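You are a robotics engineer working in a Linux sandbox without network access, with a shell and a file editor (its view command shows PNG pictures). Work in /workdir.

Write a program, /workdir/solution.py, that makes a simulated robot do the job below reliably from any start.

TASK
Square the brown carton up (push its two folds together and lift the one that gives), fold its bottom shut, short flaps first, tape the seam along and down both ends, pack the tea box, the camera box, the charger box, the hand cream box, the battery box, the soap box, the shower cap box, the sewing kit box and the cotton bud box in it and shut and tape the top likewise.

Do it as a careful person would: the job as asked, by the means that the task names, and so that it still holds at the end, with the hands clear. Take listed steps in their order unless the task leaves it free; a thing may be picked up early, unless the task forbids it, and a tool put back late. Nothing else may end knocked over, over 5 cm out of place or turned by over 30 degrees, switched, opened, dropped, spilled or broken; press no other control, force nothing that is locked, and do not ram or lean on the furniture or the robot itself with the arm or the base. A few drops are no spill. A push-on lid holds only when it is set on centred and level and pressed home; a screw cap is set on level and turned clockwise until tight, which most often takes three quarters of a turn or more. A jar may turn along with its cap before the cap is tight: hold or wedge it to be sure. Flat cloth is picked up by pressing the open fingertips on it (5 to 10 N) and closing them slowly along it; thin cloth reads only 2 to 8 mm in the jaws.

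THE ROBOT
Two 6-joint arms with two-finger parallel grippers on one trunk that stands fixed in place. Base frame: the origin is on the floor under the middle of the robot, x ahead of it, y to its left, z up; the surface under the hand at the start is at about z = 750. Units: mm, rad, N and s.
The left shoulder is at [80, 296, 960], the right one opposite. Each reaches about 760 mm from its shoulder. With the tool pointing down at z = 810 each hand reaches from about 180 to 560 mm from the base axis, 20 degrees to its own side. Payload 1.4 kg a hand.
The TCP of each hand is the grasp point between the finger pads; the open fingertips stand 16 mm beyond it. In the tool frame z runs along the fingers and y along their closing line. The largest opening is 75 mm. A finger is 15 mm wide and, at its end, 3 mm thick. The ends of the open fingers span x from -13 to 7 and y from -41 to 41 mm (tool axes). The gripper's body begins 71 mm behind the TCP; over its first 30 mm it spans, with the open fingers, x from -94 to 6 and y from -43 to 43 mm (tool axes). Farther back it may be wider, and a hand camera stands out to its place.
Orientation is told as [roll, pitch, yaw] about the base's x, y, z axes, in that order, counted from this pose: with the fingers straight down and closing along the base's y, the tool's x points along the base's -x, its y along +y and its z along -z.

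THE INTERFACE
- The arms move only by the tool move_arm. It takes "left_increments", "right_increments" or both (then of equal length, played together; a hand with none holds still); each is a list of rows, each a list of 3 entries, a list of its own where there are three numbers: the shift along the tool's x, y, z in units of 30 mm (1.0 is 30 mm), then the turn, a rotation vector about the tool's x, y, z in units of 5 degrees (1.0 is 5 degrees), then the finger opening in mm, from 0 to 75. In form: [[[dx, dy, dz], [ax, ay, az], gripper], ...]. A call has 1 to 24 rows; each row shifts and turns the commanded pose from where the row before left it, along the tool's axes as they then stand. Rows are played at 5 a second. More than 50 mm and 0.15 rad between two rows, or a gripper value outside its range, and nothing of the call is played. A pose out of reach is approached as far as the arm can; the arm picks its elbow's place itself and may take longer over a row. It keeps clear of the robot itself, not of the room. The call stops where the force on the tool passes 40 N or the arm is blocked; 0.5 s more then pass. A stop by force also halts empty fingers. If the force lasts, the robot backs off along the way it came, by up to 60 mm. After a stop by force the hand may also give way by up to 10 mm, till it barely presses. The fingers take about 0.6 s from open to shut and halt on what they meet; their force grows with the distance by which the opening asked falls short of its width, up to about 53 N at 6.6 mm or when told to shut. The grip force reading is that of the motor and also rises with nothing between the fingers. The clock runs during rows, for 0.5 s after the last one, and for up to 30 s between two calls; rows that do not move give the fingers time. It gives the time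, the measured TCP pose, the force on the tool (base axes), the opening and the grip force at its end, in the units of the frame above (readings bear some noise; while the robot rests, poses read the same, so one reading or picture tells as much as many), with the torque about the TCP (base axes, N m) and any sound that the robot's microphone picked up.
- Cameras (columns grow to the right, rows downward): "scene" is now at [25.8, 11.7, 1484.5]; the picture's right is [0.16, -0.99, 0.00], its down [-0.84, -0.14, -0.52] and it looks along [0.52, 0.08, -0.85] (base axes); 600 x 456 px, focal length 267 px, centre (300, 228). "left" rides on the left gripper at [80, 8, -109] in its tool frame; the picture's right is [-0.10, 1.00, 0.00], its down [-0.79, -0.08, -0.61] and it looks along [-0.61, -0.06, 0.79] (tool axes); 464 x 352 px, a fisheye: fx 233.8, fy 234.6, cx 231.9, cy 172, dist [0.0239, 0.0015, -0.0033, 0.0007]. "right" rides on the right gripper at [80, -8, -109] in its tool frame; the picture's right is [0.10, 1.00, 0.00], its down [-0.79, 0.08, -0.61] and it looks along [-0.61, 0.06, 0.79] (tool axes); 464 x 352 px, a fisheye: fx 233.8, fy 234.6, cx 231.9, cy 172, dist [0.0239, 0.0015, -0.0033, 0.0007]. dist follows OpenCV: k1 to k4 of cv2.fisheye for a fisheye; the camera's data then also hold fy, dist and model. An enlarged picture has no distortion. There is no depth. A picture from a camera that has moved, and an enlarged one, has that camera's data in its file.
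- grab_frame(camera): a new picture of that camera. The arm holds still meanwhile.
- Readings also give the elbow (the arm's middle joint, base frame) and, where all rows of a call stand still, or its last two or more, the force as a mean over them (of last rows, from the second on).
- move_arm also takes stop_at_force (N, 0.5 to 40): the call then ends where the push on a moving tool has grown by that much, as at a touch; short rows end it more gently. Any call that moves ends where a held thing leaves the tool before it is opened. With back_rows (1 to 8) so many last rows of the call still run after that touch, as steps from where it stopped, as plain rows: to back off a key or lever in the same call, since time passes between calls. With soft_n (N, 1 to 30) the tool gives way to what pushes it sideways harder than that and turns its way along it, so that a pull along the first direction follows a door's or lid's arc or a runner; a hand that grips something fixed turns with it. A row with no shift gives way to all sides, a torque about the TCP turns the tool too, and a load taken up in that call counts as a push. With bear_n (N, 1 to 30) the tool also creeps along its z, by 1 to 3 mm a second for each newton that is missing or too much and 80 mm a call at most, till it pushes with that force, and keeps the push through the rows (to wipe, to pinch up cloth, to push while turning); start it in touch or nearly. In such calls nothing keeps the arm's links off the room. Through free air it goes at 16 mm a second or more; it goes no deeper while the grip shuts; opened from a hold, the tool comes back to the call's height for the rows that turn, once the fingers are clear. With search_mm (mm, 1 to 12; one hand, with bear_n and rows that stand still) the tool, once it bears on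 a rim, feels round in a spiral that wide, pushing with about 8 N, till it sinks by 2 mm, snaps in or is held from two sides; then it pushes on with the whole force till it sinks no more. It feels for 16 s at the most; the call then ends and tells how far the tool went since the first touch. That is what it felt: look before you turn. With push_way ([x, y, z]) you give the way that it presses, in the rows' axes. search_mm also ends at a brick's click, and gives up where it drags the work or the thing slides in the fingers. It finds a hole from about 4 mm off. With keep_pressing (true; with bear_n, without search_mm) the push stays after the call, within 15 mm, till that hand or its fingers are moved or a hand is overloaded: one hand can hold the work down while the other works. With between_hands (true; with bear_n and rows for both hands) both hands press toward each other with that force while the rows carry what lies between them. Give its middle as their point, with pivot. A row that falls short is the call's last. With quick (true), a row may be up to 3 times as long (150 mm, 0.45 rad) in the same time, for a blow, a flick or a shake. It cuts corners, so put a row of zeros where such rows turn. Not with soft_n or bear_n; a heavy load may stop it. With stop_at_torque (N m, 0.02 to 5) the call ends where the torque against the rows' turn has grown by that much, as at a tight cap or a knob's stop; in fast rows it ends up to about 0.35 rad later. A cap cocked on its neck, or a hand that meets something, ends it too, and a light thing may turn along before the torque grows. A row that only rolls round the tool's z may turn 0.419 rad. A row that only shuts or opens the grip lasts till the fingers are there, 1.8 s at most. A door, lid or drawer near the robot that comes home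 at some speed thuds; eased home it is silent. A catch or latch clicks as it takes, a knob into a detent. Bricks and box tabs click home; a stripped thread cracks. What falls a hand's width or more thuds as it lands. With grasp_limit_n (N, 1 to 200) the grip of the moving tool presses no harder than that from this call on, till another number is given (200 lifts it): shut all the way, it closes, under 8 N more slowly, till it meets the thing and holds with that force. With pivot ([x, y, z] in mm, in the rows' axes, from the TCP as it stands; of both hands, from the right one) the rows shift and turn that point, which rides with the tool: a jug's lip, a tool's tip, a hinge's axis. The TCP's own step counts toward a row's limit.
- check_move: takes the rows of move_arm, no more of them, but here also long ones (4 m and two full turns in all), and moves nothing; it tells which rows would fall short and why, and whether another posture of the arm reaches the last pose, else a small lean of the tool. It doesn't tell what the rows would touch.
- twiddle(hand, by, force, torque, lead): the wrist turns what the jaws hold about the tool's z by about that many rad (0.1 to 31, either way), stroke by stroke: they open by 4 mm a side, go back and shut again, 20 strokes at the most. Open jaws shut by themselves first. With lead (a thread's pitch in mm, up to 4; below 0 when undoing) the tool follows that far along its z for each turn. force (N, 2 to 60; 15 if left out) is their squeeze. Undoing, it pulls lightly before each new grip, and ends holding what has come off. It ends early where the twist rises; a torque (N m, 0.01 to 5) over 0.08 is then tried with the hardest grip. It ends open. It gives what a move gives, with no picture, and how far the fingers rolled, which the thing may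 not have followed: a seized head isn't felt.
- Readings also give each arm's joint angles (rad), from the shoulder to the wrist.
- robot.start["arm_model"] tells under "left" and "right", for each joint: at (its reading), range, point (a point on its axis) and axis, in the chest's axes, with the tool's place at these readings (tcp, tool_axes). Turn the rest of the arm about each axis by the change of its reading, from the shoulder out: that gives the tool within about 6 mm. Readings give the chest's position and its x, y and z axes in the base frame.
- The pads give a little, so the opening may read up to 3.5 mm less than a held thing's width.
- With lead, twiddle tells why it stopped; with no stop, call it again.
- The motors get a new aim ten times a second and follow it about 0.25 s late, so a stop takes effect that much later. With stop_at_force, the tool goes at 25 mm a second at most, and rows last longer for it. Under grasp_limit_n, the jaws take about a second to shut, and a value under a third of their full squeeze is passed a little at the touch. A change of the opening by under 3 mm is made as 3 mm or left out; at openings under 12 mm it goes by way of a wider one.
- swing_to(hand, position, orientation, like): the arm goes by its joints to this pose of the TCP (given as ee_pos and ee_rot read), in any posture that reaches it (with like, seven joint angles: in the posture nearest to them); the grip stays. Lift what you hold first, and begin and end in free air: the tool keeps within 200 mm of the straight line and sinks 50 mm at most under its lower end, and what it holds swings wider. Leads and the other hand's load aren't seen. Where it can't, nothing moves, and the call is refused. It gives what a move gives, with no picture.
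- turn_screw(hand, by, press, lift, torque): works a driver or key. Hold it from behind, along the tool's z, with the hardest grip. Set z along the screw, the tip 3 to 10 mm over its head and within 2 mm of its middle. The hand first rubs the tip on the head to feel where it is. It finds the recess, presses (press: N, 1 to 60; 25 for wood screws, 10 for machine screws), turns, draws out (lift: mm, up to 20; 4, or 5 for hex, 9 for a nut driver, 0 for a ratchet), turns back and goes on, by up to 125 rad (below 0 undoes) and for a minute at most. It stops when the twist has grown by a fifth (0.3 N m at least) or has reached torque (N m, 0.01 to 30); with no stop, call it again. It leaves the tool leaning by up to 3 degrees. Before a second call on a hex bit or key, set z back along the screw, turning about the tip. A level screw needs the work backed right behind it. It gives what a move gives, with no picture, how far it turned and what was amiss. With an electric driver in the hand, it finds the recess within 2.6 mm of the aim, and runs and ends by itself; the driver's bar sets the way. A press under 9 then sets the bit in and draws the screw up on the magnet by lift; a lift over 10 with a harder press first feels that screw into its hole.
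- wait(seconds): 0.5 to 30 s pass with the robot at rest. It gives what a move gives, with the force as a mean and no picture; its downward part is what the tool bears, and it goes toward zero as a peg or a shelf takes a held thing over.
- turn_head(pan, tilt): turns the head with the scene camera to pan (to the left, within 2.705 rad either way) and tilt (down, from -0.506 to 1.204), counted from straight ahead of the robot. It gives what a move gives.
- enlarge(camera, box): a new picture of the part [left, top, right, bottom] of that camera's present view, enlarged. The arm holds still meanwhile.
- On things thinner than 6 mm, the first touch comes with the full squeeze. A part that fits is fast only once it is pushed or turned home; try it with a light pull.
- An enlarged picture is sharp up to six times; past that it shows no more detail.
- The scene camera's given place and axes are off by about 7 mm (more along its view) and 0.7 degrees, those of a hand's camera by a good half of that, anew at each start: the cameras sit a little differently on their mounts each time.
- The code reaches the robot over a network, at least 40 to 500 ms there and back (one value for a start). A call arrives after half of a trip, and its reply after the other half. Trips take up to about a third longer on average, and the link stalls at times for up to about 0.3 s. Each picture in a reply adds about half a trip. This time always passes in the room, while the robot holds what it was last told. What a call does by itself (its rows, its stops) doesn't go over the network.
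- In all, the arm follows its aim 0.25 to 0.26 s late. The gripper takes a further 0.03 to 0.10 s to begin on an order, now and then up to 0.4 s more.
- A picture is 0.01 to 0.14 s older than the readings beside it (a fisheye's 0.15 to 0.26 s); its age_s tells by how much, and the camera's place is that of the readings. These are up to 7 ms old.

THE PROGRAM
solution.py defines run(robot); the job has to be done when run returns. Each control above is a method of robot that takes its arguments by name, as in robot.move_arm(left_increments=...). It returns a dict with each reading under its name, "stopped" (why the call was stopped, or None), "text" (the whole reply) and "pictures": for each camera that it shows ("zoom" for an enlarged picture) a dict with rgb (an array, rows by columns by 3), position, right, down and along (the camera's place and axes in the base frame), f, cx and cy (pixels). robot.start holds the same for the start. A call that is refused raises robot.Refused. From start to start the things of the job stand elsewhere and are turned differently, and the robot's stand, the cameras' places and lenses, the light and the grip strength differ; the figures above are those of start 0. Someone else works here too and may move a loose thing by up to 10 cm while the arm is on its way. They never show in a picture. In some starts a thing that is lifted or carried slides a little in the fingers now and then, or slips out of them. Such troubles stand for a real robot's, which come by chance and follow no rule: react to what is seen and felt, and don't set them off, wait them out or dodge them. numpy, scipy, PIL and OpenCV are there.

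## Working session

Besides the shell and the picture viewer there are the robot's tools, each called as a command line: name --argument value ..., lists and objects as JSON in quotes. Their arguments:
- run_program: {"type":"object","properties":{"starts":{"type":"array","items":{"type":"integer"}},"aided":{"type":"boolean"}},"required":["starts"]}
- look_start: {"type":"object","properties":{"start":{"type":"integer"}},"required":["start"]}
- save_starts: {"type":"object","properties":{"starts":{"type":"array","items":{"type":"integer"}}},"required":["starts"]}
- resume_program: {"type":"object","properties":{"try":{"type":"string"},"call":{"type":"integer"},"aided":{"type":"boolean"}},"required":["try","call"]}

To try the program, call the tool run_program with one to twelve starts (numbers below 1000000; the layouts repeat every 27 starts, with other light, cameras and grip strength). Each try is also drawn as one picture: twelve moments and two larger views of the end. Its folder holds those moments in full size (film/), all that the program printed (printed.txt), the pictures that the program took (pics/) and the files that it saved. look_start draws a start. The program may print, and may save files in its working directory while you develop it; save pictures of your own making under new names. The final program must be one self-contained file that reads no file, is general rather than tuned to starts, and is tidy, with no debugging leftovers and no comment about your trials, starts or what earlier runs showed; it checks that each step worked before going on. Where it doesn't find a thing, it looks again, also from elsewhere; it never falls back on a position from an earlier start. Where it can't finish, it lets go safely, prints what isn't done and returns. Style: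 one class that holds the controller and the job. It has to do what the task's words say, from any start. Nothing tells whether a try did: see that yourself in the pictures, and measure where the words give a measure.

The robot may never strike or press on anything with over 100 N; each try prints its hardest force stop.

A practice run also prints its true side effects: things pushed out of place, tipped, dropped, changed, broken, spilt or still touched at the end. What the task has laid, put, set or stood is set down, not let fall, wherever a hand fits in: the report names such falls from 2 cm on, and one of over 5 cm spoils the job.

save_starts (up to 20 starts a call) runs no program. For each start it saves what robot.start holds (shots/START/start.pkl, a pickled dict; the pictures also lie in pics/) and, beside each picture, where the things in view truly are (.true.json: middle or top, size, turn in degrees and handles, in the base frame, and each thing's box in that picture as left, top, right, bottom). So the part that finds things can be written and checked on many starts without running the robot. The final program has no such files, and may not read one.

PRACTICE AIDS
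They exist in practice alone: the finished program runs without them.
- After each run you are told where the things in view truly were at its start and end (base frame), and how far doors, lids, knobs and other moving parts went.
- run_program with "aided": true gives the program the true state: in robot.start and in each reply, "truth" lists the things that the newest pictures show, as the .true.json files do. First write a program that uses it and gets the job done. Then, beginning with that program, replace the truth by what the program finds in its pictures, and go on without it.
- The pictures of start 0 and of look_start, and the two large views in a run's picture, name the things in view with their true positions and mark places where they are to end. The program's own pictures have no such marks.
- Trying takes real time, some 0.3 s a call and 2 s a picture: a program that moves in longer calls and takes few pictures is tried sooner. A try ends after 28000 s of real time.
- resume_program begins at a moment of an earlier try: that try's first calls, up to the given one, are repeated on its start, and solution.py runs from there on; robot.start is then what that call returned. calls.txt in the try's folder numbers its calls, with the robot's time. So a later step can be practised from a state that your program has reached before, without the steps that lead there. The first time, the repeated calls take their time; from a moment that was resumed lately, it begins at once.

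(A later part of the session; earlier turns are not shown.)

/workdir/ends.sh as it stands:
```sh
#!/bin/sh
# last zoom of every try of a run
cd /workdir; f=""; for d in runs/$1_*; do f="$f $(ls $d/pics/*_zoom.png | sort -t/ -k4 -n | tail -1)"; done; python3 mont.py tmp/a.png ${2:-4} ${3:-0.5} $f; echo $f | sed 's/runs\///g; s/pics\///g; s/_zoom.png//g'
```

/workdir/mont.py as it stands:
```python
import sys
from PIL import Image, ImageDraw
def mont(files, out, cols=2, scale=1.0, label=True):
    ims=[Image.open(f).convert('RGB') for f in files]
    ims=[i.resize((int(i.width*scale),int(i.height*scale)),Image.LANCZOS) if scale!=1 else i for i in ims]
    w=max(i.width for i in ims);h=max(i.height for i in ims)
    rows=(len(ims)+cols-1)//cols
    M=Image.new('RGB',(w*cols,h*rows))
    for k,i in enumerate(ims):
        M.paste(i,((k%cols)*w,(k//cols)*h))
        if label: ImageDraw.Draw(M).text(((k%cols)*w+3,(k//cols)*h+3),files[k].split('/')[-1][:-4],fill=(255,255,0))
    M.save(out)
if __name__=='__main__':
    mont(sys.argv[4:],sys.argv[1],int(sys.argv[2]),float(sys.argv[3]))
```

run_program --starts '[1111,1112,1144,1120,1125,1133,1136,1137,1129,1131,1134,1127]'

```text
start 1111: the program ran to its end; ended at 1491 s after 793 calls; force stops 2, the hardest at 40 N; side effects: none; picture: runs/182_start1111/film.png
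truly, at the start (base frame, mm): brown carton middle [325.0, -192.0, 752.0], turned -133.0 degrees; tea box middle [503.0, 205.0, 773.0], turned 114.0 degrees; brown carton inside top [293.0, -162.0, 838.0], turned -133.0 degrees; camera box middle [426.0, 61.0, 772.0], turned 149.0 degrees; charger box middle [469.0, -40.0, 767.0], turned -59.0 degrees; hand cream box middle [606.0, -175.0, 768.0], turned -141.0 degrees; battery box middle [466.0, -313.0, 764.0], turned -17.0 degrees; soap box middle [534.0, 76.0, 762.0], turned -106.0 degrees; shower cap box middle [559.0, -244.0, 762.0], turned -135.0 degrees; sewing kit box middle [600.0, -15.0, 760.0], turned -98.0 degrees; cotton bud box middle [384.0, -407.0, 761.0], turned 65.0 degrees; brown carton left wall middle [349.0, -167.0, 759.0], turned to 2.0 degrees (shut 90.0, open 0.0); brown carton front top flap middle [394.0, -256.0, 752.0], turned to 0.0 degrees (shut 90.0, open 0.0); brown carton back wall middle [210.0, -317.0, 762.0], turned to 178.0 degrees (shut 90.0, open 0.0); brown carton left top flap middle [415.0, -228.0, 759.0], turned to 0.0 degrees (shut 90.0, open 0.0); brown carton back top flap middle [278.0, -381.0, 762.0], turned to 0.0 degrees (shut 90.0, open 0.0)
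truly, at the end (base frame, mm): brown carton middle [534.0, -116.0, 802.0], turned -61.0 degrees; brown carton back top flap middle [423.0, -185.0, 853.0], turned to 90.2 degrees (shut 90.0, open 0.0); brown carton back wall middle [385.0, -206.0, 802.0], turned to 92.1 degrees (shut 90.0, open 0.0); brown carton right top flap middle [497.0, -230.0, 849.0], turned to 90.0 degrees (shut 90.0, open 0.0); brown carton right wall middle [519.0, -268.0, 802.0], turned to 87.9 degrees (shut 90.0, open 0.0); brown carton left top flap middle [423.0, -92.0, 849.0], turned to 90.0 degrees (shut 90.0, open 0.0); brown carton front top flap middle [497.0, -137.0, 853.0], turned to 90.3 degrees (shut 90.0, open 0.0); carton leaflet middle [553.0, -457.0, 883.0], turned -135.0 degrees; brown carton left wall middle [401.0, -55.0, 802.0], turned to 87.9 degrees (shut 90.0, open 0.0); blue tape gun middle [80.0, -567.0, 779.0], turned -21.0 degrees
truly, parts that move: brown carton left wall turns from 90 (shut) to 0 (open) degrees: 2 at the start, 2 to 122.6 on the way, 87.9 at the end; brown carton front top flap turns from 90 (shut) to 0 (open) degrees: 0 at the start, -0.7 to 90.3 on the way, 90.3 at the end; brown carton back wall turns from 90 (shut) to 0 (open) degrees: 178 at the start, 57.4 to 178 on the way, 92.1 at the end; brown carton left top flap turns from 90 (shut) to 0 (open) degrees: 0 at the start, -40.2 to 100.4 on the way, 90 at the end; brown carton back top flap turns from 90 (shut) to 0 (open) degrees: 0 at the start, -9.7 to 90.3 on the way, 90.2 at the end; brown carton back bottom flap turns from 90 (shut) to 0 (open) degrees: 0 at the start, -1.6 to 90.3 on the way, 90 at the end; brown carton left bottom flap turns from 90 (shut) to 0 (open) degrees: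 0 at the start, -2.6 to 108.4 on the way, 89.7 at the end; brown carton front bottom flap turns from 90 (shut) to 0 (open) degrees: 0 at the start, -1.5 to 90.2 on the way, 90 at the end

start 1112: the program ran to its end; ended at 1464 s after 843 calls; force stops 1, the hardest at 40 N; side effects: none; picture: runs/182_start1112/film.png
truly, at the start (base frame, mm): tea box middle [450.0, 295.0, 773.0], turned 16.0 degrees; brown carton inside top [475.0, -110.0, 838.0], turned -90.0 degrees; camera box middle [707.0, 6.0, 772.0], turned 1.0 degrees; charger box middle [509.0, 62.0, 767.0], turned 10.0 degrees; hand cream box middle [760.0, 132.0, 768.0], turned 138.0 degrees; battery box middle [719.0, -132.0, 764.0], turned 14.0 degrees; soap box middle [669.0, 229.0, 762.0], turned 69.0 degrees; shower cap box middle [549.0, 205.0, 762.0], turned 172.0 degrees; sewing kit box middle [412.0, 80.0, 760.0], turned 104.0 degrees; brown carton left bottom flap middle [430.0, -75.0, 759.0], turned to 0.0 degrees (shut 90.0, open 0.0); brown carton front bottom flap middle [426.0, -110.0, 752.0], turned to 0.0 degrees (shut 90.0, open 0.0); brown carton back bottom flap middle [426.0, -280.0, 762.0], turned to 0.0 degrees (shut 90.0, open 0.0); brown carton left wall middle [520.0, -75.0, 759.0], turned to 2.0 degrees (shut 90.0, open 0.0); brown carton back wall middle [520.0, -280.0, 762.0], turned to 178.0 degrees (shut 90.0, open 0.0); brown carton left top flap middle [610.0, -75.0, 759.0], turned to 0.0 degrees (shut 90.0, open 0.0)
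truly, at the end (base frame, mm): brown carton middle [519.0, -118.0, 802.0], turned -63.0 degrees; brown carton back top flap middle [406.0, -182.0, 853.0], turned to 90.2 degrees (shut 90.0, open 0.0); brown carton right top flap middle [478.0, -230.0, 849.0], turned to 90.0 degrees (shut 90.0, open 0.0); brown carton back wall middle [367.0, -202.0, 802.0], turned to 91.8 degrees (shut 90.0, open 0.0); brown carton right wall middle [499.0, -268.0, 802.0], turned to 88.2 degrees (shut 90.0, open 0.0); brown carton front top flap middle [481.0, -138.0, 853.0], turned to 90.3 degrees (shut 90.0, open 0.0); brown carton left top flap middle [408.0, -89.0, 849.0], turned to 90.0 degrees (shut 90.0, open 0.0); blue tape gun middle [516.0, -454.0, 779.0], turned 3.0 degrees; brown carton left wall middle [387.0, -52.0, 802.0], turned to 88.2 degrees (shut 90.0, open 0.0)
truly, parts that move: brown carton left bottom flap turns from 90 (shut) to 0 (open) degrees: 0 at the start, -1.9 to 112.6 on the way, 89.7 at the end; brown carton front bottom flap turns from 90 (shut) to 0 (open) degrees: 0 at the start, -1.5 to 90.3 on the way, 90 at the end; brown carton back bottom flap turns from 90 (shut) to 0 (open) degrees: 0 at the start, -1.5 to 90.3 on the way, 90 at the end; brown carton left wall turns from 90 (shut) to 0 (open) degrees: 2 at the start, 2 to 121.3 on the way, 88.2 at the end; brown carton back wall turns from 90 (shut) to 0 (open) degrees: 178 at the start, 58.7 to 178 on the way, 91.8 at the end; brown carton left top flap turns from 90 (shut) to 0 (open) degrees: 0 at the start, -38.5 to 101.2 on the way, 90 at the end; brown carton back top flap turns from 90 (shut) to 0 (open) degrees: 0 at the start, -9.5 to 90.3 on the way, 90.2 at the end; brown carton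 front top flap turns from 90 (shut) to 0 (open) degrees: 0 at the start, -0.6 to 90.3 on the way, 90.3 at the end

start 1144: the program ran to its end; ended at 1617 s after 836 calls; force stops 0; side effects: none; picture: runs/182_start1144/film.png
truly, at the start (base frame, mm): tea box middle [403.0, 135.0, 773.0], turned 112.0 degrees; brown carton inside top [482.0, -99.0, 838.0], turned -107.0 degrees; camera box middle [529.0, 211.0, 772.0], turned -148.0 degrees; charger box middle [496.0, 83.0, 767.0], turned -84.0 degrees; hand cream box middle [636.0, 192.0, 768.0], turned 23.0 degrees; battery box middle [759.0, -95.0, 764.0], turned -129.0 degrees; soap box middle [411.0, 292.0, 762.0], turned 92.0 degrees; shower cap box middle [617.0, 82.0, 762.0], turned 98.0 degrees; sewing kit box middle [697.0, 114.0, 760.0], turned -166.0 degrees; cotton bud box middle [735.0, -188.0, 761.0], turned 53.0 degrees; brown carton back bottom flap middle [386.0, -247.0, 762.0], turned to 0.0 degrees (shut 90.0, open 0.0); brown carton front bottom flap middle [434.0, -84.0, 752.0], turned to 0.0 degrees (shut 90.0, open 0.0); brown carton left bottom flap middle [448.0, -52.0, 759.0], turned to 0.0 degrees (shut 90.0, open 0.0); brown carton right bottom flap middle [379.0, -282.0, 755.0], turned to -0.0 degrees (shut 90.0, open 0.0); brown carton back wall middle [476.0, -274.0, 762.0], turned to 178.0 degrees (shut 90.0, open 0.0); brown carton left wall middle [534.0, -78.0, 759.0], turned to 2.0 degrees (shut 90.0, open 0.0)
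truly, at the end (base frame, mm): brown carton middle [527.0, -102.0, 802.0], turned -58.0 degrees; brown carton back top flap middle [420.0, -176.0, 853.0], turned to 89.7 degrees (shut 90.0, open 0.0); brown carton back wall middle [384.0, -199.0, 802.0], turned to 92.2 degrees (shut 90.0, open 0.0); brown carton right top flap middle [496.0, -218.0, 849.0], turned to 90.0 degrees (shut 90.0, open 0.0); brown carton right wall middle [520.0, -254.0, 802.0], turned to 87.8 degrees (shut 90.0, open 0.0); brown carton left top flap middle [415.0, -83.0, 849.0], turned to 90.0 degrees (shut 90.0, open 0.0); brown carton front top flap middle [491.0, -124.0, 853.0], turned to 90.3 degrees (shut 90.0, open 0.0); brown carton left wall middle [391.0, -47.0, 802.0], turned to 87.8 degrees (shut 90.0, open 0.0)
truly, parts that move: brown carton back bottom flap turns from 90 (shut) to 0 (open) degrees: 0 at the start, 0 to 90.3 on the way, 90 at the end; brown carton front bottom flap turns from 90 (shut) to 0 (open) degrees: 0 at the start, -1.5 to 90 on the way, 90 at the end; brown carton left bottom flap turns from 90 (shut) to 0 (open) degrees: 0 at the start, -1.9 to 104.7 on the way, 89.7 at the end; brown carton right bottom flap turns from 90 (shut) to 0 (open) degrees: -0 at the start, -0.3 to 90 on the way, 89.7 at the end; brown carton back wall turns from 90 (shut) to 0 (open) degrees: 178 at the start, 57.1 to 178 on the way, 92.2 at the end; brown carton left wall turns from 90 (shut) to 0 (open) degrees: 2 at the start, 2 to 122.9 on the way, 87.8 at the end; brown carton back top flap turns from 90 (shut) to 0 (open) degrees: 0 at the start, -7.3 to 89.7 on the way, 89.7 at the end; brown carton left top flap turns from 90 (shut) to 0 (open) degrees: 0 at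 the start, -40.3 to 101.3 on the way, 90 at the end

start 1120: the program ran to its end; ended at 1665 s after 955 calls; force stops 0; side effects: none; picture: runs/182_start1120/film.png
truly, at the start (base frame, mm): tea box middle [410.0, 145.0, 773.0], turned 170.0 degrees; brown carton inside top [422.0, -104.0, 838.0], turned -86.0 degrees; camera box middle [523.0, 260.0, 772.0], turned 47.0 degrees; charger box middle [503.0, 86.0, 767.0], turned -92.0 degrees; hand cream box middle [716.0, -38.0, 768.0], turned -68.0 degrees; battery box middle [712.0, -209.0, 764.0], turned 175.0 degrees; soap box middle [703.0, 85.0, 762.0], turned 47.0 degrees; shower cap box middle [744.0, 204.0, 762.0], turned 67.0 degrees; sewing kit box middle [611.0, 91.0, 760.0], turned -8.0 degrees; cotton bud box middle [692.0, -333.0, 761.0], turned -129.0 degrees; brown carton front bottom flap middle [372.0, -107.0, 752.0], turned to 0.0 degrees (shut 90.0, open 0.0); brown carton left bottom flap middle [374.0, -72.0, 759.0], turned to 0.0 degrees (shut 90.0, open 0.0); brown carton back bottom flap middle [384.0, -277.0, 762.0], turned to 0.0 degrees (shut 90.0, open 0.0); brown carton left wall middle [464.0, -66.0, 759.0], turned to 2.0 degrees (shut 90.0, open 0.0); brown carton back wall middle [477.0, -270.0, 762.0], turned to 178.0 degrees (shut 90.0, open 0.0); brown carton left top flap middle [554.0, -60.0, 759.0], turned to 0.0 degrees (shut 90.0, open 0.0)
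truly, at the end (base frame, mm): brown carton middle [533.0, -103.0, 802.0], turned -59.0 degrees; brown carton back top flap middle [424.0, -175.0, 853.0], turned to 89.9 degrees (shut 90.0, open 0.0); brown carton back wall middle [387.0, -197.0, 802.0], turned to 92.2 degrees (shut 90.0, open 0.0); brown carton right top flap middle [499.0, -218.0, 849.0], turned to 90.0 degrees (shut 90.0, open 0.0); brown carton right wall middle [522.0, -254.0, 802.0], turned to 87.8 degrees (shut 90.0, open 0.0); brown carton front top flap middle [496.0, -125.0, 853.0], turned to 90.3 degrees (shut 90.0, open 0.0); brown carton left top flap middle [421.0, -81.0, 849.0], turned to 90.0 degrees (shut 90.0, open 0.0); brown carton left wall middle [398.0, -45.0, 802.0], turned to 87.8 degrees (shut 90.0, open 0.0); blue tape gun middle [575.0, -529.0, 779.0], turned -22.0 degrees
truly, parts that move: brown carton front bottom flap turns from 90 (shut) to 0 (open) degrees: 0 at the start, -1.5 to 90.3 on the way, 90.1 at the end; brown carton left bottom flap turns from 90 (shut) to 0 (open) degrees: 0 at the start, -2.9 to 105.8 on the way, 89.7 at the end; brown carton back bottom flap turns from 90 (shut) to 0 (open) degrees: 0 at the start, -1.1 to 90.3 on the way, 90 at the end; brown carton left wall turns from 90 (shut) to 0 (open) degrees: 2 at the start, 2 to 116.7 on the way, 87.8 at the end; brown carton back wall turns from 90 (shut) to 0 (open) degrees: 178 at the start, 63.3 to 178 on the way, 92.2 at the end; brown carton left top flap turns from 90 (shut) to 0 (open) degrees: 0 at the start, -41.5 to 101.3 on the way, 90 at the end; brown carton back top flap turns from 90 (shut) to 0 (open) degrees: 0 at the start, -9.2 to 89.9 on the way, 89.9 at the end; brown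 carton front top flap turns from 90 (shut) to 0 (open) degrees: 0 at the start, -0.9 to 90.3 on the way, 90.3 at the end

start 1125: the program ran to its end; ended at 1521 s after 829 calls; force stops 0; side effects: none; picture: runs/182_start1125/film.png
truly, at the start (base frame, mm): brown carton middle [439.0, -119.0, 752.0], turned -83.0 degrees; tea box middle [591.0, 178.0, 773.0], turned -53.0 degrees; brown carton inside top [395.0, -125.0, 838.0], turned -83.0 degrees; camera box middle [490.0, 66.0, 772.0], turned -126.0 degrees; charger box middle [603.0, 279.0, 767.0], turned -104.0 degrees; hand cream box middle [393.0, 282.0, 768.0], turned -67.0 degrees; battery box middle [748.0, 44.0, 764.0], turned -121.0 degrees; soap box middle [389.0, 100.0, 762.0], turned -180.0 degrees; shower cap box middle [646.0, -296.0, 762.0], turned 79.0 degrees; sewing kit box middle [626.0, -37.0, 760.0], turned 120.0 degrees; cotton bud box middle [711.0, -141.0, 761.0], turned 52.0 degrees; brown carton left bottom flap middle [345.0, -96.0, 759.0], turned to 0.0 degrees (shut 90.0, open 0.0); brown carton front bottom flap middle [346.0, -131.0, 752.0], turned to 0.0 degrees (shut 90.0, open 0.0); brown carton left wall middle [434.0, -84.0, 759.0], turned to 2.0 degrees (shut 90.0, open 0.0); brown carton back bottom flap middle [368.0, -300.0, 762.0], turned to 0.0 degrees (shut 90.0, open 0.0); brown carton back wall middle [461.0, -287.0, 762.0], turned to 178.0 degrees (shut 90.0, open 0.0)
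truly, at the end (base frame, mm): brown carton middle [536.0, -101.0, 802.0], turned -60.0 degrees; brown carton back top flap middle [425.0, -171.0, 853.0], turned to 89.9 degrees (shut 90.0, open 0.0); brown carton back wall middle [388.0, -192.0, 802.0], turned to 91.9 degrees (shut 90.0, open 0.0); brown carton right top flap middle [500.0, -216.0, 849.0], turned to 90.0 degrees (shut 90.0, open 0.0); brown carton right wall middle [523.0, -252.0, 802.0], turned to 88.1 degrees (shut 90.0, open 0.0); brown carton front top flap middle [498.0, -123.0, 853.0], turned to 90.3 degrees (shut 90.0, open 0.0); brown carton left top flap middle [424.0, -78.0, 849.0], turned to 90.0 degrees (shut 90.0, open 0.0); brown carton left wall middle [401.0, -41.0, 802.0], turned to 88.1 degrees (shut 90.0, open 0.0)
truly, parts that move: brown carton left bottom flap turns from 90 (shut) to 0 (open) degrees: 0 at the start, -1.8 to 102.3 on the way, 89.7 at the end; brown carton front bottom flap turns from 90 (shut) to 0 (open) degrees: 0 at the start, -1.5 to 90.3 on the way, 90 at the end; brown carton left wall turns from 90 (shut) to 0 (open) degrees: 2 at the start, 2 to 120.9 on the way, 88.1 at the end; brown carton back bottom flap turns from 90 (shut) to 0 (open) degrees: 0 at the start, -0.1 to 90.3 on the way, 90 at the end; brown carton back wall turns from 90 (shut) to 0 (open) degrees: 178 at the start, 59.1 to 178 on the way, 91.9 at the end; brown carton back top flap turns from 90 (shut) to 0 (open) degrees: 0 at the start, -8.7 to 90 on the way, 89.9 at the end; brown carton left top flap turns from 90 (shut) to 0 (open) degrees: 0 at the start, -40.4 to 101.1 on the way, 90 at the end; brown carton front top flap turns from 90 (shut) to 0 (open) degrees: 0 at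 the start, -1.1 to 90.3 on the way, 90.3 at the end

start 1133: the program ran to its end; ended at 1471 s after 841 calls; force stops 0; side effects: none; picture: runs/182_start1133/film.png
truly, at the start (base frame, mm): tea box middle [595.0, 316.0, 773.0], turned -145.0 degrees; brown carton inside top [448.0, -107.0, 838.0], turned -85.0 degrees; camera box middle [490.0, 209.0, 772.0], turned -94.0 degrees; charger box middle [465.0, 292.0, 767.0], turned -3.0 degrees; hand cream box middle [517.0, 127.0, 768.0], turned 164.0 degrees; battery box middle [672.0, 154.0, 764.0], turned -59.0 degrees; soap box middle [418.0, 131.0, 762.0], turned 0.0 degrees; shower cap box middle [706.0, -89.0, 762.0], turned -38.0 degrees; sewing kit box middle [613.0, 62.0, 760.0], turned -128.0 degrees; cotton bud box middle [713.0, -225.0, 761.0], turned 88.0 degrees; brown carton left bottom flap middle [400.0, -76.0, 759.0], turned to 0.0 degrees (shut 90.0, open 0.0); brown carton front bottom flap middle [399.0, -111.0, 752.0], turned to 0.0 degrees (shut 90.0, open 0.0); brown carton back bottom flap middle [414.0, -280.0, 762.0], turned to 0.0 degrees (shut 90.0, open 0.0); brown carton left wall middle [490.0, -68.0, 759.0], turned to 2.0 degrees (shut 90.0, open 0.0); brown carton back wall middle [508.0, -272.0, 762.0], turned to 178.0 degrees (shut 90.0, open 0.0); brown carton left top flap middle [579.0, -60.0, 759.0], turned to 0.0 degrees (shut 90.0, open 0.0)
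truly, at the end (base frame, mm): brown carton middle [512.0, -104.0, 802.0], turned -56.0 degrees; brown carton back top flap middle [407.0, -182.0, 853.0], turned to 90.1 degrees (shut 90.0, open 0.0); brown carton back wall middle [371.0, -206.0, 802.0], turned to 92.2 degrees (shut 90.0, open 0.0); brown carton right top flap middle [484.0, -221.0, 849.0], turned to 90.0 degrees (shut 90.0, open 0.0); brown carton right wall middle [509.0, -256.0, 802.0], turned to 87.8 degrees (shut 90.0, open 0.0); brown carton left top flap middle [399.0, -88.0, 849.0], turned to 90.0 degrees (shut 90.0, open 0.0); brown carton front top flap middle [476.0, -128.0, 853.0], turned to 90.3 degrees (shut 90.0, open 0.0); brown carton left wall middle [374.0, -53.0, 802.0], turned to 87.8 degrees (shut 90.0, open 0.0); blue tape gun middle [589.0, -478.0, 779.0], turned 15.0 degrees
truly, parts that move: brown carton left bottom flap turns from 90 (shut) to 0 (open) degrees: 0 at the start, -2.3 to 102.8 on the way, 89.7 at the end; brown carton front bottom flap turns from 90 (shut) to 0 (open) degrees: 0 at the start, -1.5 to 90.3 on the way, 90 at the end; brown carton back bottom flap turns from 90 (shut) to 0 (open) degrees: 0 at the start, 0 to 90.3 on the way, 90 at the end; brown carton left wall turns from 90 (shut) to 0 (open) degrees: 2 at the start, 2 to 122.4 on the way, 87.8 at the end; brown carton back wall turns from 90 (shut) to 0 (open) degrees: 178 at the start, 57.6 to 178 on the way, 92.2 at the end; brown carton left top flap turns from 90 (shut) to 0 (open) degrees: 0 at the start, -41.7 to 100.8 on the way, 90 at the end; brown carton back top flap turns from 90 (shut) to 0 (open) degrees: 0 at the start, -7.9 to 90.2 on the way, 90.1 at the end; brown carton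 front top flap turns from 90 (shut) to 0 (open) degrees: 0 at the start, 0 to 90.3 on the way, 90.3 at the end

start 1136: the program ran to its end; ended at 1763 s after 836 calls; force stops 0; side effects: none; picture: runs/182_start1136/film.png
truly, at the start (base frame, mm): tea box middle [472.0, 275.0, 773.0], turned 117.0 degrees; brown carton inside top [455.0, -137.0, 838.0], turned -83.0 degrees; camera box middle [668.0, 71.0, 772.0], turned 149.0 degrees; charger box middle [589.0, 296.0, 767.0], turned -136.0 degrees; hand cream box middle [507.0, 61.0, 768.0], turned 39.0 degrees; battery box middle [697.0, -161.0, 764.0], turned -80.0 degrees; soap box middle [404.0, 134.0, 762.0], turned -99.0 degrees; shower cap box middle [693.0, -30.0, 762.0], turned 91.0 degrees; sewing kit box middle [715.0, 160.0, 760.0], turned 148.0 degrees; cotton bud box middle [731.0, -290.0, 761.0], turned -51.0 degrees; brown carton left bottom flap middle [406.0, -107.0, 759.0], turned to 0.0 degrees (shut 90.0, open 0.0); brown carton front bottom flap middle [406.0, -143.0, 752.0], turned to 0.0 degrees (shut 90.0, open 0.0); brown carton left wall middle [495.0, -96.0, 759.0], turned to 2.0 degrees (shut 90.0, open 0.0); brown carton back bottom flap middle [428.0, -311.0, 762.0], turned to 0.0 degrees (shut 90.0, open 0.0); brown carton back wall middle [521.0, -299.0, 762.0], turned to 178.0 degrees (shut 90.0, open 0.0); brown carton left top flap middle [584.0, -85.0, 759.0], turned to 0.0 degrees (shut 90.0, open 0.0)
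truly, at the end (base frame, mm): brown carton middle [545.0, -120.0, 802.0], turned -59.0 degrees; brown carton back top flap middle [435.0, -191.0, 853.0], turned to 89.8 degrees (shut 90.0, open 0.0); brown carton back wall middle [398.0, -213.0, 802.0], turned to 91.6 degrees (shut 90.0, open 0.0); brown carton right top flap middle [511.0, -235.0, 849.0], turned to 90.0 degrees (shut 90.0, open 0.0); brown carton left top flap middle [432.0, -98.0, 849.0], turned to 90.0 degrees (shut 90.0, open 0.0); brown carton right wall middle [534.0, -271.0, 802.0], turned to 88.4 degrees (shut 90.0, open 0.0); brown carton front top flap middle [508.0, -142.0, 853.0], turned to 90.3 degrees (shut 90.0, open 0.0); brown carton left wall middle [409.0, -62.0, 802.0], turned to 88.4 degrees (shut 90.0, open 0.0); blue tape gun middle [583.0, -488.0, 779.0], turned 20.0 degrees
truly, parts that move: brown carton left bottom flap turns from 90 (shut) to 0 (open) degrees: 0 at the start, -2 to 101.5 on the way, 89.7 at the end; brown carton front bottom flap turns from 90 (shut) to 0 (open) degrees: 0 at the start, -1.5 to 90.2 on the way, 90 at the end; brown carton left wall turns from 90 (shut) to 0 (open) degrees: 2 at the start, 2 to 122.2 on the way, 88.4 at the end; brown carton back bottom flap turns from 90 (shut) to 0 (open) degrees: 0 at the start, -1.5 to 90.3 on the way, 90 at the end; brown carton back wall turns from 90 (shut) to 0 (open) degrees: 178 at the start, 57.8 to 178 on the way, 91.6 at the end; brown carton left top flap turns from 90 (shut) to 0 (open) degrees: 0 at the start, -40.3 to 101.1 on the way, 90 at the end; brown carton front top flap turns from 90 (shut) to 0 (open) degrees: 0 at the start, -1 to 90.3 on the way, 90.3 at the end; brown carton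 back top flap turns from 90 (shut) to 0 (open) degrees: 0 at the start, -8.6 to 89.8 on the way, 89.8 at the end

start 1137: the program ran to its end; ended at 1313 s after 749 calls; force stops 0; side effects: none; picture: runs/182_start1137/film.png
truly, at the start (base frame, mm): tea box middle [506.0, 286.0, 773.0], turned -179.0 degrees; brown carton inside top [412.0, -115.0, 838.0], turned -102.0 degrees; camera box middle [460.0, 153.0, 772.0], turned 124.0 degrees; charger box middle [417.0, 258.0, 767.0], turned 179.0 degrees; hand cream box middle [543.0, 70.0, 768.0], turned -103.0 degrees; battery box middle [681.0, -39.0, 764.0], turned -83.0 degrees; soap box middle [344.0, 119.0, 762.0], turned -110.0 degrees; shower cap box middle [693.0, 107.0, 762.0], turned -89.0 degrees; sewing kit box middle [451.0, 62.0, 760.0], turned -100.0 degrees; cotton bud box middle [677.0, -156.0, 761.0], turned -143.0 degrees; brown carton front bottom flap middle [364.0, -104.0, 752.0], turned to 0.0 degrees (shut 90.0, open 0.0); brown carton left bottom flap middle [375.0, -71.0, 759.0], turned to 0.0 degrees (shut 90.0, open 0.0); brown carton back bottom flap middle [329.0, -271.0, 762.0], turned to 0.0 degrees (shut 90.0, open 0.0); brown carton left wall middle [463.0, -89.0, 759.0], turned to 2.0 degrees (shut 90.0, open 0.0); brown carton back wall middle [421.0, -290.0, 762.0], turned to 178.0 degrees (shut 90.0, open 0.0); brown carton front top flap middle [548.0, -143.0, 752.0], turned to 0.0 degrees (shut 90.0, open 0.0)
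truly, at the end (base frame, mm): brown carton middle [522.0, -99.0, 802.0], turned -57.0 degrees; brown carton back top flap middle [416.0, -175.0, 853.0], turned to 90.2 degrees (shut 90.0, open 0.0); brown carton back wall middle [380.0, -199.0, 802.0], turned to 92.0 degrees (shut 90.0, open 0.0); brown carton right top flap middle [493.0, -215.0, 849.0], turned to 90.0 degrees (shut 90.0, open 0.0); brown carton right wall middle [518.0, -250.0, 802.0], turned to 88.0 degrees (shut 90.0, open 0.0); brown carton left top flap middle [408.0, -82.0, 849.0], turned to 90.0 degrees (shut 90.0, open 0.0); brown carton front top flap middle [486.0, -122.0, 853.0], turned to 90.3 degrees (shut 90.0, open 0.0); brown carton left wall middle [383.0, -47.0, 802.0], turned to 88.0 degrees (shut 90.0, open 0.0); blue tape gun middle [530.0, -484.0, 779.0], turned -17.0 degrees
truly, parts that move: brown carton front bottom flap turns from 90 (shut) to 0 (open) degrees: 0 at the start, -1.5 to 90.3 on the way, 90 at the end; brown carton left bottom flap turns from 90 (shut) to 0 (open) degrees: 0 at the start, -1.9 to 106.5 on the way, 89.7 at the end; brown carton back bottom flap turns from 90 (shut) to 0 (open) degrees: 0 at the start, 0 to 90.3 on the way, 90 at the end; brown carton left wall turns from 90 (shut) to 0 (open) degrees: 2 at the start, 2 to 122.9 on the way, 88 at the end; brown carton back wall turns from 90 (shut) to 0 (open) degrees: 178 at the start, 57.1 to 178 on the way, 92 at the end; brown carton front top flap turns from 90 (shut) to 0 (open) degrees: 0 at the start, -1.1 to 90.3 on the way, 90.3 at the end; brown carton left top flap turns from 90 (shut) to 0 (open) degrees: 0 at the start, -40.5 to 101.1 on the way, 90 at the end; brown carton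 back top flap turns from 90 (shut) to 0 (open) degrees: 0 at the start, -8.1 to 90.3 on the way, 90.2 at the end

start 1129: the program ran to its end; ended at 1382 s after 750 calls; force stops 0; side effects: none; picture: runs/182_start1129/film.png
truly, at the start (base frame, mm): brown carton middle [385.0, -122.0, 752.0], turned -80.0 degrees; tea box middle [367.0, 273.0, 773.0], turned -62.0 degrees; brown carton inside top [341.0, -129.0, 838.0], turned -80.0 degrees; camera box middle [404.0, 179.0, 772.0], turned -91.0 degrees; charger box middle [556.0, 131.0, 767.0], turned -167.0 degrees; hand cream box middle [624.0, 40.0, 768.0], turned -41.0 degrees; battery box middle [633.0, -158.0, 764.0], turned 13.0 degrees; soap box middle [508.0, 275.0, 762.0], turned 23.0 degrees; shower cap box middle [505.0, 48.0, 762.0], turned -38.0 degrees; sewing kit box middle [679.0, 161.0, 760.0], turned -157.0 degrees; cotton bud box middle [649.0, -322.0, 761.0], turned 80.0 degrees; brown carton front bottom flap middle [293.0, -137.0, 752.0], turned to 0.0 degrees (shut 90.0, open 0.0); brown carton left bottom flap middle [291.0, -102.0, 759.0], turned to 0.0 degrees (shut 90.0, open 0.0); brown carton back bottom flap middle [321.0, -305.0, 762.0], turned to 0.0 degrees (shut 90.0, open 0.0); brown carton left wall middle [379.0, -87.0, 759.0], turned to 2.0 degrees (shut 90.0, open 0.0); brown carton back wall middle [414.0, -289.0, 762.0], turned to 178.0 degrees (shut 90.0, open 0.0)
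truly, at the end (base frame, mm): brown carton middle [524.0, -95.0, 802.0], turned -58.0 degrees; brown carton back top flap middle [416.0, -169.0, 853.0], turned to 90.2 degrees (shut 90.0, open 0.0); brown carton back wall middle [380.0, -192.0, 802.0], turned to 92.2 degrees (shut 90.0, open 0.0); brown carton right top flap middle [492.0, -211.0, 849.0], turned to 90.0 degrees (shut 90.0, open 0.0); brown carton right wall middle [516.0, -247.0, 802.0], turned to 87.8 degrees (shut 90.0, open 0.0); brown carton left top flap middle [412.0, -76.0, 849.0], turned to 90.0 degrees (shut 90.0, open 0.0); brown carton front top flap middle [487.0, -118.0, 853.0], turned to 90.3 degrees (shut 90.0, open 0.0); blue tape gun middle [482.0, -490.0, 779.0], turned 8.0 degrees; brown carton left wall middle [387.0, -40.0, 802.0], turned to 87.8 degrees (shut 90.0, open 0.0)
truly, parts that move: brown carton front bottom flap turns from 90 (shut) to 0 (open) degrees: 0 at the start, -1.5 to 90.3 on the way, 90 at the end; brown carton left bottom flap turns from 90 (shut) to 0 (open) degrees: 0 at the start, -1.9 to 108.2 on the way, 89.7 at the end; brown carton back bottom flap turns from 90 (shut) to 0 (open) degrees: 0 at the start, -0.2 to 90.3 on the way, 90 at the end; brown carton left wall turns from 90 (shut) to 0 (open) degrees: 2 at the start, 2 to 121.4 on the way, 87.8 at the end; brown carton back wall turns from 90 (shut) to 0 (open) degrees: 178 at the start, 58.6 to 178 on the way, 92.2 at the end; brown carton back top flap turns from 90 (shut) to 0 (open) degrees: 0 at the start, -9.2 to 90.3 on the way, 90.2 at the end; brown carton left top flap turns from 90 (shut) to 0 (open) degrees: 0 at the start, -70.8 to 101.1 on the way, 90 at the end; brown carton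 front top flap turns from 90 (shut) to 0 (open) degrees: 0 at the start, -0.7 to 90.3 on the way, 90.3 at the end

start 1131: the program ran to its end; ended at 1223 s after 648 calls; force stops 0; side effects: none; picture: runs/182_start1131/film.png
truly, at the start (base frame, mm): tea box middle [413.0, 332.0, 773.0], turned 5.0 degrees; brown carton inside top [393.0, 41.0, 838.0], turned -93.0 degrees; camera box middle [359.0, 435.0, 772.0], turned 169.0 degrees; charger box middle [443.0, 225.0, 767.0], turned -83.0 degrees; hand cream box middle [557.0, 316.0, 768.0], turned -51.0 degrees; battery box middle [664.0, 123.0, 764.0], turned 40.0 degrees; soap box middle [354.0, 220.0, 762.0], turned -152.0 degrees; shower cap box middle [543.0, 217.0, 762.0], turned -125.0 degrees; sewing kit box middle [630.0, 225.0, 760.0], turned -39.0 degrees; cotton bud box middle [670.0, 32.0, 761.0], turned 120.0 degrees; brown carton back bottom flap middle [336.0, -126.0, 762.0], turned to 0.0 degrees (shut 90.0, open 0.0); brown carton front bottom flap middle [344.0, 44.0, 752.0], turned to 0.0 degrees (shut 90.0, open 0.0); brown carton left bottom flap middle [350.0, 79.0, 759.0], turned to 0.0 degrees (shut 90.0, open 0.0); brown carton back wall middle [430.0, -130.0, 762.0], turned to 178.0 degrees (shut 90.0, open 0.0); brown carton left wall middle [440.0, 74.0, 759.0], turned to 2.0 degrees (shut 90.0, open 0.0); brown carton back top flap middle [524.0, -135.0, 762.0], turned to 0.0 degrees (shut 90.0, open 0.0)
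truly, at the end (base frame, mm): brown carton middle [531.0, -98.0, 802.0], turned -58.0 degrees; brown carton back top flap middle [423.0, -171.0, 853.0], turned to 90.2 degrees (shut 90.0, open 0.0); brown carton back wall middle [386.0, -194.0, 802.0], turned to 92.2 degrees (shut 90.0, open 0.0); brown carton right top flap middle [499.0, -214.0, 849.0], turned to 90.0 degrees (shut 90.0, open 0.0); brown carton right wall middle [522.0, -250.0, 802.0], turned to 87.8 degrees (shut 90.0, open 0.0); brown carton left top flap middle [419.0, -78.0, 849.0], turned to 90.0 degrees (shut 90.0, open 0.0); brown carton front top flap middle [494.0, -120.0, 853.0], turned to 90.3 degrees (shut 90.0, open 0.0); blue tape gun middle [508.0, -326.0, 779.0], turned 18.0 degrees; brown carton left wall middle [395.0, -42.0, 802.0], turned to 87.8 degrees (shut 90.0, open 0.0)
truly, parts that move: brown carton back bottom flap turns from 90 (shut) to 0 (open) degrees: 0 at the start, -0.8 to 90.3 on the way, 90 at the end; brown carton front bottom flap turns from 90 (shut) to 0 (open) degrees: 0 at the start, -1.5 to 90.3 on the way, 90 at the end; brown carton left bottom flap turns from 90 (shut) to 0 (open) degrees: 0 at the start, -2.1 to 102.4 on the way, 89.7 at the end; brown carton back wall turns from 90 (shut) to 0 (open) degrees: 178 at the start, 55.5 to 178 on the way, 92.2 at the end; brown carton left wall turns from 90 (shut) to 0 (open) degrees: 2 at the start, 2 to 124.5 on the way, 87.8 at the end; brown carton back top flap turns from 90 (shut) to 0 (open) degrees: 0 at the start, -9.1 to 90.3 on the way, 90.2 at the end; brown carton left top flap turns from 90 (shut) to 0 (open) degrees: 0 at the start, -39.1 to 100.5 on the way, 90 at the end; brown carton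 front top flap turns from 90 (shut) to 0 (open) degrees: 0 at the start, -1.3 to 90.3 on the way, 90.3 at the end

start 1134: the program ran to its end; ended at 1274 s after 703 calls; force stops 0; side effects: none; picture: runs/182_start1134/film.png
truly, at the start (base frame, mm): brown carton middle [375.0, -38.0, 752.0], turned -78.0 degrees; tea box middle [364.0, 145.0, 773.0], turned -100.0 degrees; brown carton inside top [331.0, -47.0, 838.0], turned -78.0 degrees; camera box middle [471.0, 197.0, 772.0], turned -64.0 degrees; charger box middle [549.0, 112.0, 767.0], turned 169.0 degrees; hand cream box middle [350.0, 265.0, 768.0], turned 124.0 degrees; battery box middle [645.0, 132.0, 764.0], turned 36.0 degrees; soap box middle [647.0, 230.0, 762.0], turned 177.0 degrees; shower cap box middle [362.0, 346.0, 762.0], turned -168.0 degrees; sewing kit box middle [495.0, 290.0, 760.0], turned 75.0 degrees; cotton bud box middle [628.0, -119.0, 761.0], turned -148.0 degrees; brown carton left bottom flap middle [279.0, -22.0, 759.0], turned to 0.0 degrees (shut 90.0, open 0.0); brown carton front bottom flap middle [283.0, -57.0, 752.0], turned to 0.0 degrees (shut 90.0, open 0.0); brown carton left wall middle [367.0, -4.0, 759.0], turned to 2.0 degrees (shut 90.0, open 0.0); brown carton back bottom flap middle [317.0, -223.0, 762.0], turned to 0.0 degrees (shut 90.0, open 0.0); brown carton back wall middle [409.0, -204.0, 762.0], turned to 178.0 degrees (shut 90.0, open 0.0)
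truly, at the end (base frame, mm): brown carton middle [524.0, -108.0, 802.0], turned -58.0 degrees; brown carton back top flap middle [416.0, -181.0, 853.0], turned to 89.6 degrees (shut 90.0, open 0.0); brown carton back wall middle [379.0, -204.0, 802.0], turned to 91.8 degrees (shut 90.0, open 0.0); brown carton right top flap middle [492.0, -223.0, 849.0], turned to 90.0 degrees (shut 90.0, open 0.0); brown carton right wall middle [516.0, -259.0, 802.0], turned to 88.2 degrees (shut 90.0, open 0.0); brown carton left top flap middle [411.0, -89.0, 849.0], turned to 90.0 degrees (shut 90.0, open 0.0); brown carton front top flap middle [487.0, -131.0, 853.0], turned to 90.3 degrees (shut 90.0, open 0.0); blue tape gun middle [554.0, -359.0, 779.0], turned 0.0 degrees; brown carton left wall middle [387.0, -53.0, 802.0], turned to 88.2 degrees (shut 90.0, open 0.0)
truly, parts that move: brown carton left bottom flap turns from 90 (shut) to 0 (open) degrees: 0 at the start, -2.3 to 110.8 on the way, 89.7 at the end; brown carton front bottom flap turns from 90 (shut) to 0 (open) degrees: 0 at the start, -1.5 to 89.9 on the way, 89.9 at the end; brown carton left wall turns from 90 (shut) to 0 (open) degrees: 2 at the start, 2 to 123.1 on the way, 88.2 at the end; brown carton back bottom flap turns from 90 (shut) to 0 (open) degrees: 0 at the start, -2.1 to 90.3 on the way, 90 at the end; brown carton back wall turns from 90 (shut) to 0 (open) degrees: 178 at the start, 56.9 to 178 on the way, 91.8 at the end; brown carton back top flap turns from 90 (shut) to 0 (open) degrees: 0 at the start, -9.1 to 89.6 on the way, 89.6 at the end; brown carton left top flap turns from 90 (shut) to 0 (open) degrees: 0 at the start, -38.4 to 101.3 on the way, 90 at the end; brown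 carton front top flap turns from 90 (shut) to 0 (open) degrees: 0 at the start, -1 to 90.3 on the way, 90.3 at the end

start 1127: the program ran to its end; ended at 1515 s after 754 calls; force stops 3, the hardest at 56 N; side effects: none; picture: runs/182_start1127/film.png
truly, at the start (base frame, mm): tea box middle [369.0, 317.0, 773.0], turned 101.0 degrees; brown carton inside top [425.0, -10.0, 838.0], turned -90.0 degrees; camera box middle [476.0, 261.0, 772.0], turned -2.0 degrees; charger box middle [333.0, 227.0, 767.0], turned 172.0 degrees; hand cream box middle [350.0, 153.0, 768.0], turned 179.0 degrees; battery box middle [676.0, 197.0, 764.0], turned 39.0 degrees; soap box middle [585.0, 326.0, 762.0], turned 136.0 degrees; shower cap box middle [690.0, 93.0, 762.0], turned -116.0 degrees; sewing kit box middle [689.0, -19.0, 760.0], turned -143.0 degrees; cotton bud box middle [696.0, -194.0, 761.0], turned 53.0 degrees; brown carton left bottom flap middle [380.0, 25.0, 759.0], turned to 0.0 degrees (shut 90.0, open 0.0); brown carton front bottom flap middle [376.0, -10.0, 752.0], turned to 0.0 degrees (shut 90.0, open 0.0); brown carton left wall middle [470.0, 25.0, 759.0], turned to 2.0 degrees (shut 90.0, open 0.0); blue tape gun middle [489.0, -411.0, 779.0], turned 2.0 degrees; brown carton right bottom flap middle [380.0, -215.0, 755.0], turned to -0.0 degrees (shut 90.0, open 0.0); brown carton back bottom flap middle [376.0, -180.0, 762.0], turned to 0.0 degrees (shut 90.0, open 0.0)
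truly, at the end (base frame, mm): brown carton middle [511.0, -88.0, 802.0], turned -55.0 degrees; brown carton back top flap middle [407.0, -168.0, 853.0], turned to 90.2 degrees (shut 90.0, open 0.0); brown carton back wall middle [372.0, -193.0, 802.0], turned to 92.0 degrees (shut 90.0, open 0.0); brown carton right top flap middle [485.0, -206.0, 849.0], turned to 90.0 degrees (shut 90.0, open 0.0); brown carton right wall middle [511.0, -240.0, 802.0], turned to 88.0 degrees (shut 90.0, open 0.0); brown carton left top flap middle [398.0, -75.0, 849.0], turned to 90.0 degrees (shut 90.0, open 0.0); brown carton front top flap middle [476.0, -113.0, 853.0], turned to 90.3 degrees (shut 90.0, open 0.0); blue tape gun middle [496.0, -409.0, 779.0], turned 1.0 degrees; brown carton left wall middle [372.0, -41.0, 802.0], turned to 88.0 degrees (shut 90.0, open 0.0)
truly, parts that move: brown carton left bottom flap turns from 90 (shut) to 0 (open) degrees: 0 at the start, -2.8 to 105.9 on the way, 89.7 at the end; brown carton front bottom flap turns from 90 (shut) to 0 (open) degrees: 0 at the start, -1.5 to 90.3 on the way, 90.1 at the end; brown carton left wall turns from 90 (shut) to 0 (open) degrees: 2 at the start, 2 to 123.2 on the way, 88 at the end; brown carton right bottom flap turns from 90 (shut) to 0 (open) degrees: -0 at the start, -0.3 to 90 on the way, 89.7 at the end; brown carton back bottom flap turns from 90 (shut) to 0 (open) degrees: 0 at the start, 0 to 90.3 on the way, 90 at the end; brown carton back wall turns from 90 (shut) to 0 (open) degrees: 178 at the start, 56.8 to 178 on the way, 92 at the end; brown carton back top flap turns from 90 (shut) to 0 (open) degrees: 0 at the start, -9.5 to 90.3 on the way, 90.2 at the end; brown carton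 left top flap turns from 90 (shut) to 0 (open) degrees: 0 at the start, -39.5 to 101.2 on the way, 90 at the end
```

```bash
cd /workdir; cat sum.sh; RUN=182 ./sum.sh
```

```text
#!/bin/sh
# troubles of the last run
cd /workdir; n=$(ls runs | tail -1 | cut -d_ -f1)
for d in runs/${RUN:-$n}_*; do echo == $d; grep -n "TROUBLE\|Trouble\|Not done\|packed and\|STOP\|Error\|leant\|heard False" $d/log.txt | sed 's/; the commanded.*//' | cut -c1-130 | head -${1:-9}; done
== runs/182_start1111
43:STOP 254 stopped in row 4 (right hand): the force on the tool passed its limit at 40 N (the readings are from after the
155:STOP 780 stopped in row 3 (right hand): the force on the tool passed its limit at 40 N (the readings are from after the
157:The carton is packed and taped.
== runs/182_start1112
47:STOP 297 stopped in row 5 (right hand): the force on the tool passed its limit at 40 N (the readings are from after the
153:The carton is packed and taped.
== runs/182_start1120
81:443 tape heard False covered 1.00
82:TROUBLE 443 <lambda>:2323 close:1798 tape:1759
83:Trouble: the tape does not cover the seam and both ends
182:The carton is packed and taped.
== runs/182_start1125
155:The carton is packed and taped.
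== runs/182_start1127
30:STOP 188 stopped in row 5 (right hand): the force on the tool passed its limit at 40 N (the readings are from after the
34:STOP 204 stopped in row 6 (left hand): the force on the tool passed its limit at 49 N (the readings are from after the 
35:TROUBLE 204 <lambda>:2323 close:1789 erect:1408 stand_up:1374 move:699 play:790 halt:805
36:Trouble: stopped in row 6 (left hand): the force on the tool passed its limit at 49 N (the readings are from after the stop) (h
39:STOP 219 stopped in row 3 (left hand): the force on the tool passed its limit at 56 N (the readings are from after the 
40:TROUBLE 219 <lambda>:2323 close:1789 erect:1408 stand_up:1374 move:699 play:790 halt:805
41:Trouble: stopped in row 3 (left hand): the force on the tool passed its limit at 56 N (the readings are from after the stop) (h
147:The carton is packed and taped.
== runs/182_start1129
142:The carton is packed and taped.
== runs/182_start1131
125:The carton is packed and taped.
== runs/182_start1133
155:The carton is packed and taped.
== runs/182_start1134
138:The carton is packed and taped.
== runs/182_start1136
166:The carton is packed and taped.
== runs/182_start1137
135:The carton is packed and taped.
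== runs/182_start1144
158:The carton is packed and taped.
```

```bash
cd /workdir; sed -n 26,46p runs/182_start1127/log.txt | cut -c1-200; sed -n 1366,1378p tmp/all.py; grep -h "TEXT" runs/182*/log.txt | cut -c1-150 | head -20; ./ends.sh 182
```

```text
    err put [ 2. -0.  4.] op 39.4
--ck 175 cleared t 301.0
178 carton 472 -98 1 2 L q=0.86 
183 carton 497 -148 0 2 L q=0.84 
STOP 188 stopped in row 5 (right hand): the force on the tool passed its limit at 40 N (the readings are from after the
193 lifted 16.6
201 carton 495 -109 2 72 L q=0.84 
--ck 201 lying t 356.0
STOP 204 stopped in row 6 (left hand): the force on the tool passed its limit at 49 N (the readings are from after the 
TROUBLE 204 <lambda>:2323 close:1789 erect:1408 stand_up:1374 move:699 play:790 halt:805
Trouble: stopped in row 6 (left hand): the force on the tool passed its limit at 49 N (the readings are from after the stop) (hand on the robot's body)
215 carton 496 -109 2 72 0 2 -2 1 L q=0.86 
TEXT 218 left hand out of reach, approached as far as the arm can: row 4 (row 4: the arm would meet the robot's body; short by 12.0 mm and 0.122 rad)
STOP 219 stopped in row 3 (left hand): the force on the tool passed its limit at 56 N (the readings are from after the 
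TROUBLE 219 <lambda>:2323 close:1789 erect:1408 stand_up:1374 move:699 play:790 halt:805
Trouble: stopped in row 3 (left hand): the force on the tool passed its limit at 56 N (the readings are from after the stop) (hand on the robot's body)
TEXT 226 left hand out of reach, approached as far as the arm can: row 2 (row 2: the arm would meet the robot's body; short by 23.0 mm and 0.017 rad)
TEXT 227 left hand out of reach, approached as far as the arm can: row 1 (row 1: the arm would meet the robot's body; short by 45.0 mm and 0.035 rad)
228 carton 497 -109 2 72 -1 2 0 2 L q=0.88 
239 carton 473 -121 11 87 0 0 -6 3 S q=0.86 
--ck 239 stand t 430.6
        self.length = 189 if self.upright else 270
        start, yaw, shear = self.at(0, self.length - 135, 0), self.yaw, self.shear
        end = to_centre - 86 * heading(to_yaw)
        half, pinch = vec(485, (start[1] + end[1]) / 2, TABLE), self.on_short_flap
        room = np.clip(self.at(-121, -135, 0)[0] - 328, 10, 42)  # The hand camera can only come down ahead of the platform.
        self.swing(left=loose_way(LEFT, *before(42, 42, 95)[:3]))
        self.move(left=before(43, 42, -8))
        self.settle(LEFT, tolerance=4)
        self.move(left=[before(40, room, 2), before(18, room), before(10, -17), way(grip=0)])
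        self.note_('pinched')
        self.check_pinch(LEFT)
        self.move(15, left=[pinch(LEFT, start, yaw, 10, 10, 0, 0, 0, 85), pinch(LEFT, (start + half) / 2, yaw, 30, 10),
                            pinch(LEFT, half, 0, 50, 10)])
TEXT 313 left hand out of reach, approached as far as the arm can: row 4 (row 4: the arm would meet the robot's body; short by 8.0 mm and 0.105 rad)
TEXT 218 left hand out of reach, approached as far as the arm can: row 4 (row 4: the arm would meet the robot's body; short by 12.0 mm and 0.122 rad)
TEXT 226 left hand out of reach, approached as far as the arm can: row 2 (row 2: the arm would meet the robot's body; short by 23.0 mm and 0.017 rad)
TEXT 227 left hand out of reach, approached as far as the arm can: row 1 (row 1: the arm would meet the robot's body; short by 45.0 mm and 0.035 rad)
TEXT 759 left hand out of reach, approached as far as the arm can: row 1 (row 1: the arm can't take that pose from this posture; short by 0.0 mm and 0
182_start1111/831 182_start1112/885 182_start1120/998 182_start1125/871 182_start1127/797 182_start1129/792 182_start1131/687 182_start1133/881 182_start1134/743 182_start1136/883 182_start1137/787 182_start1144/879
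```

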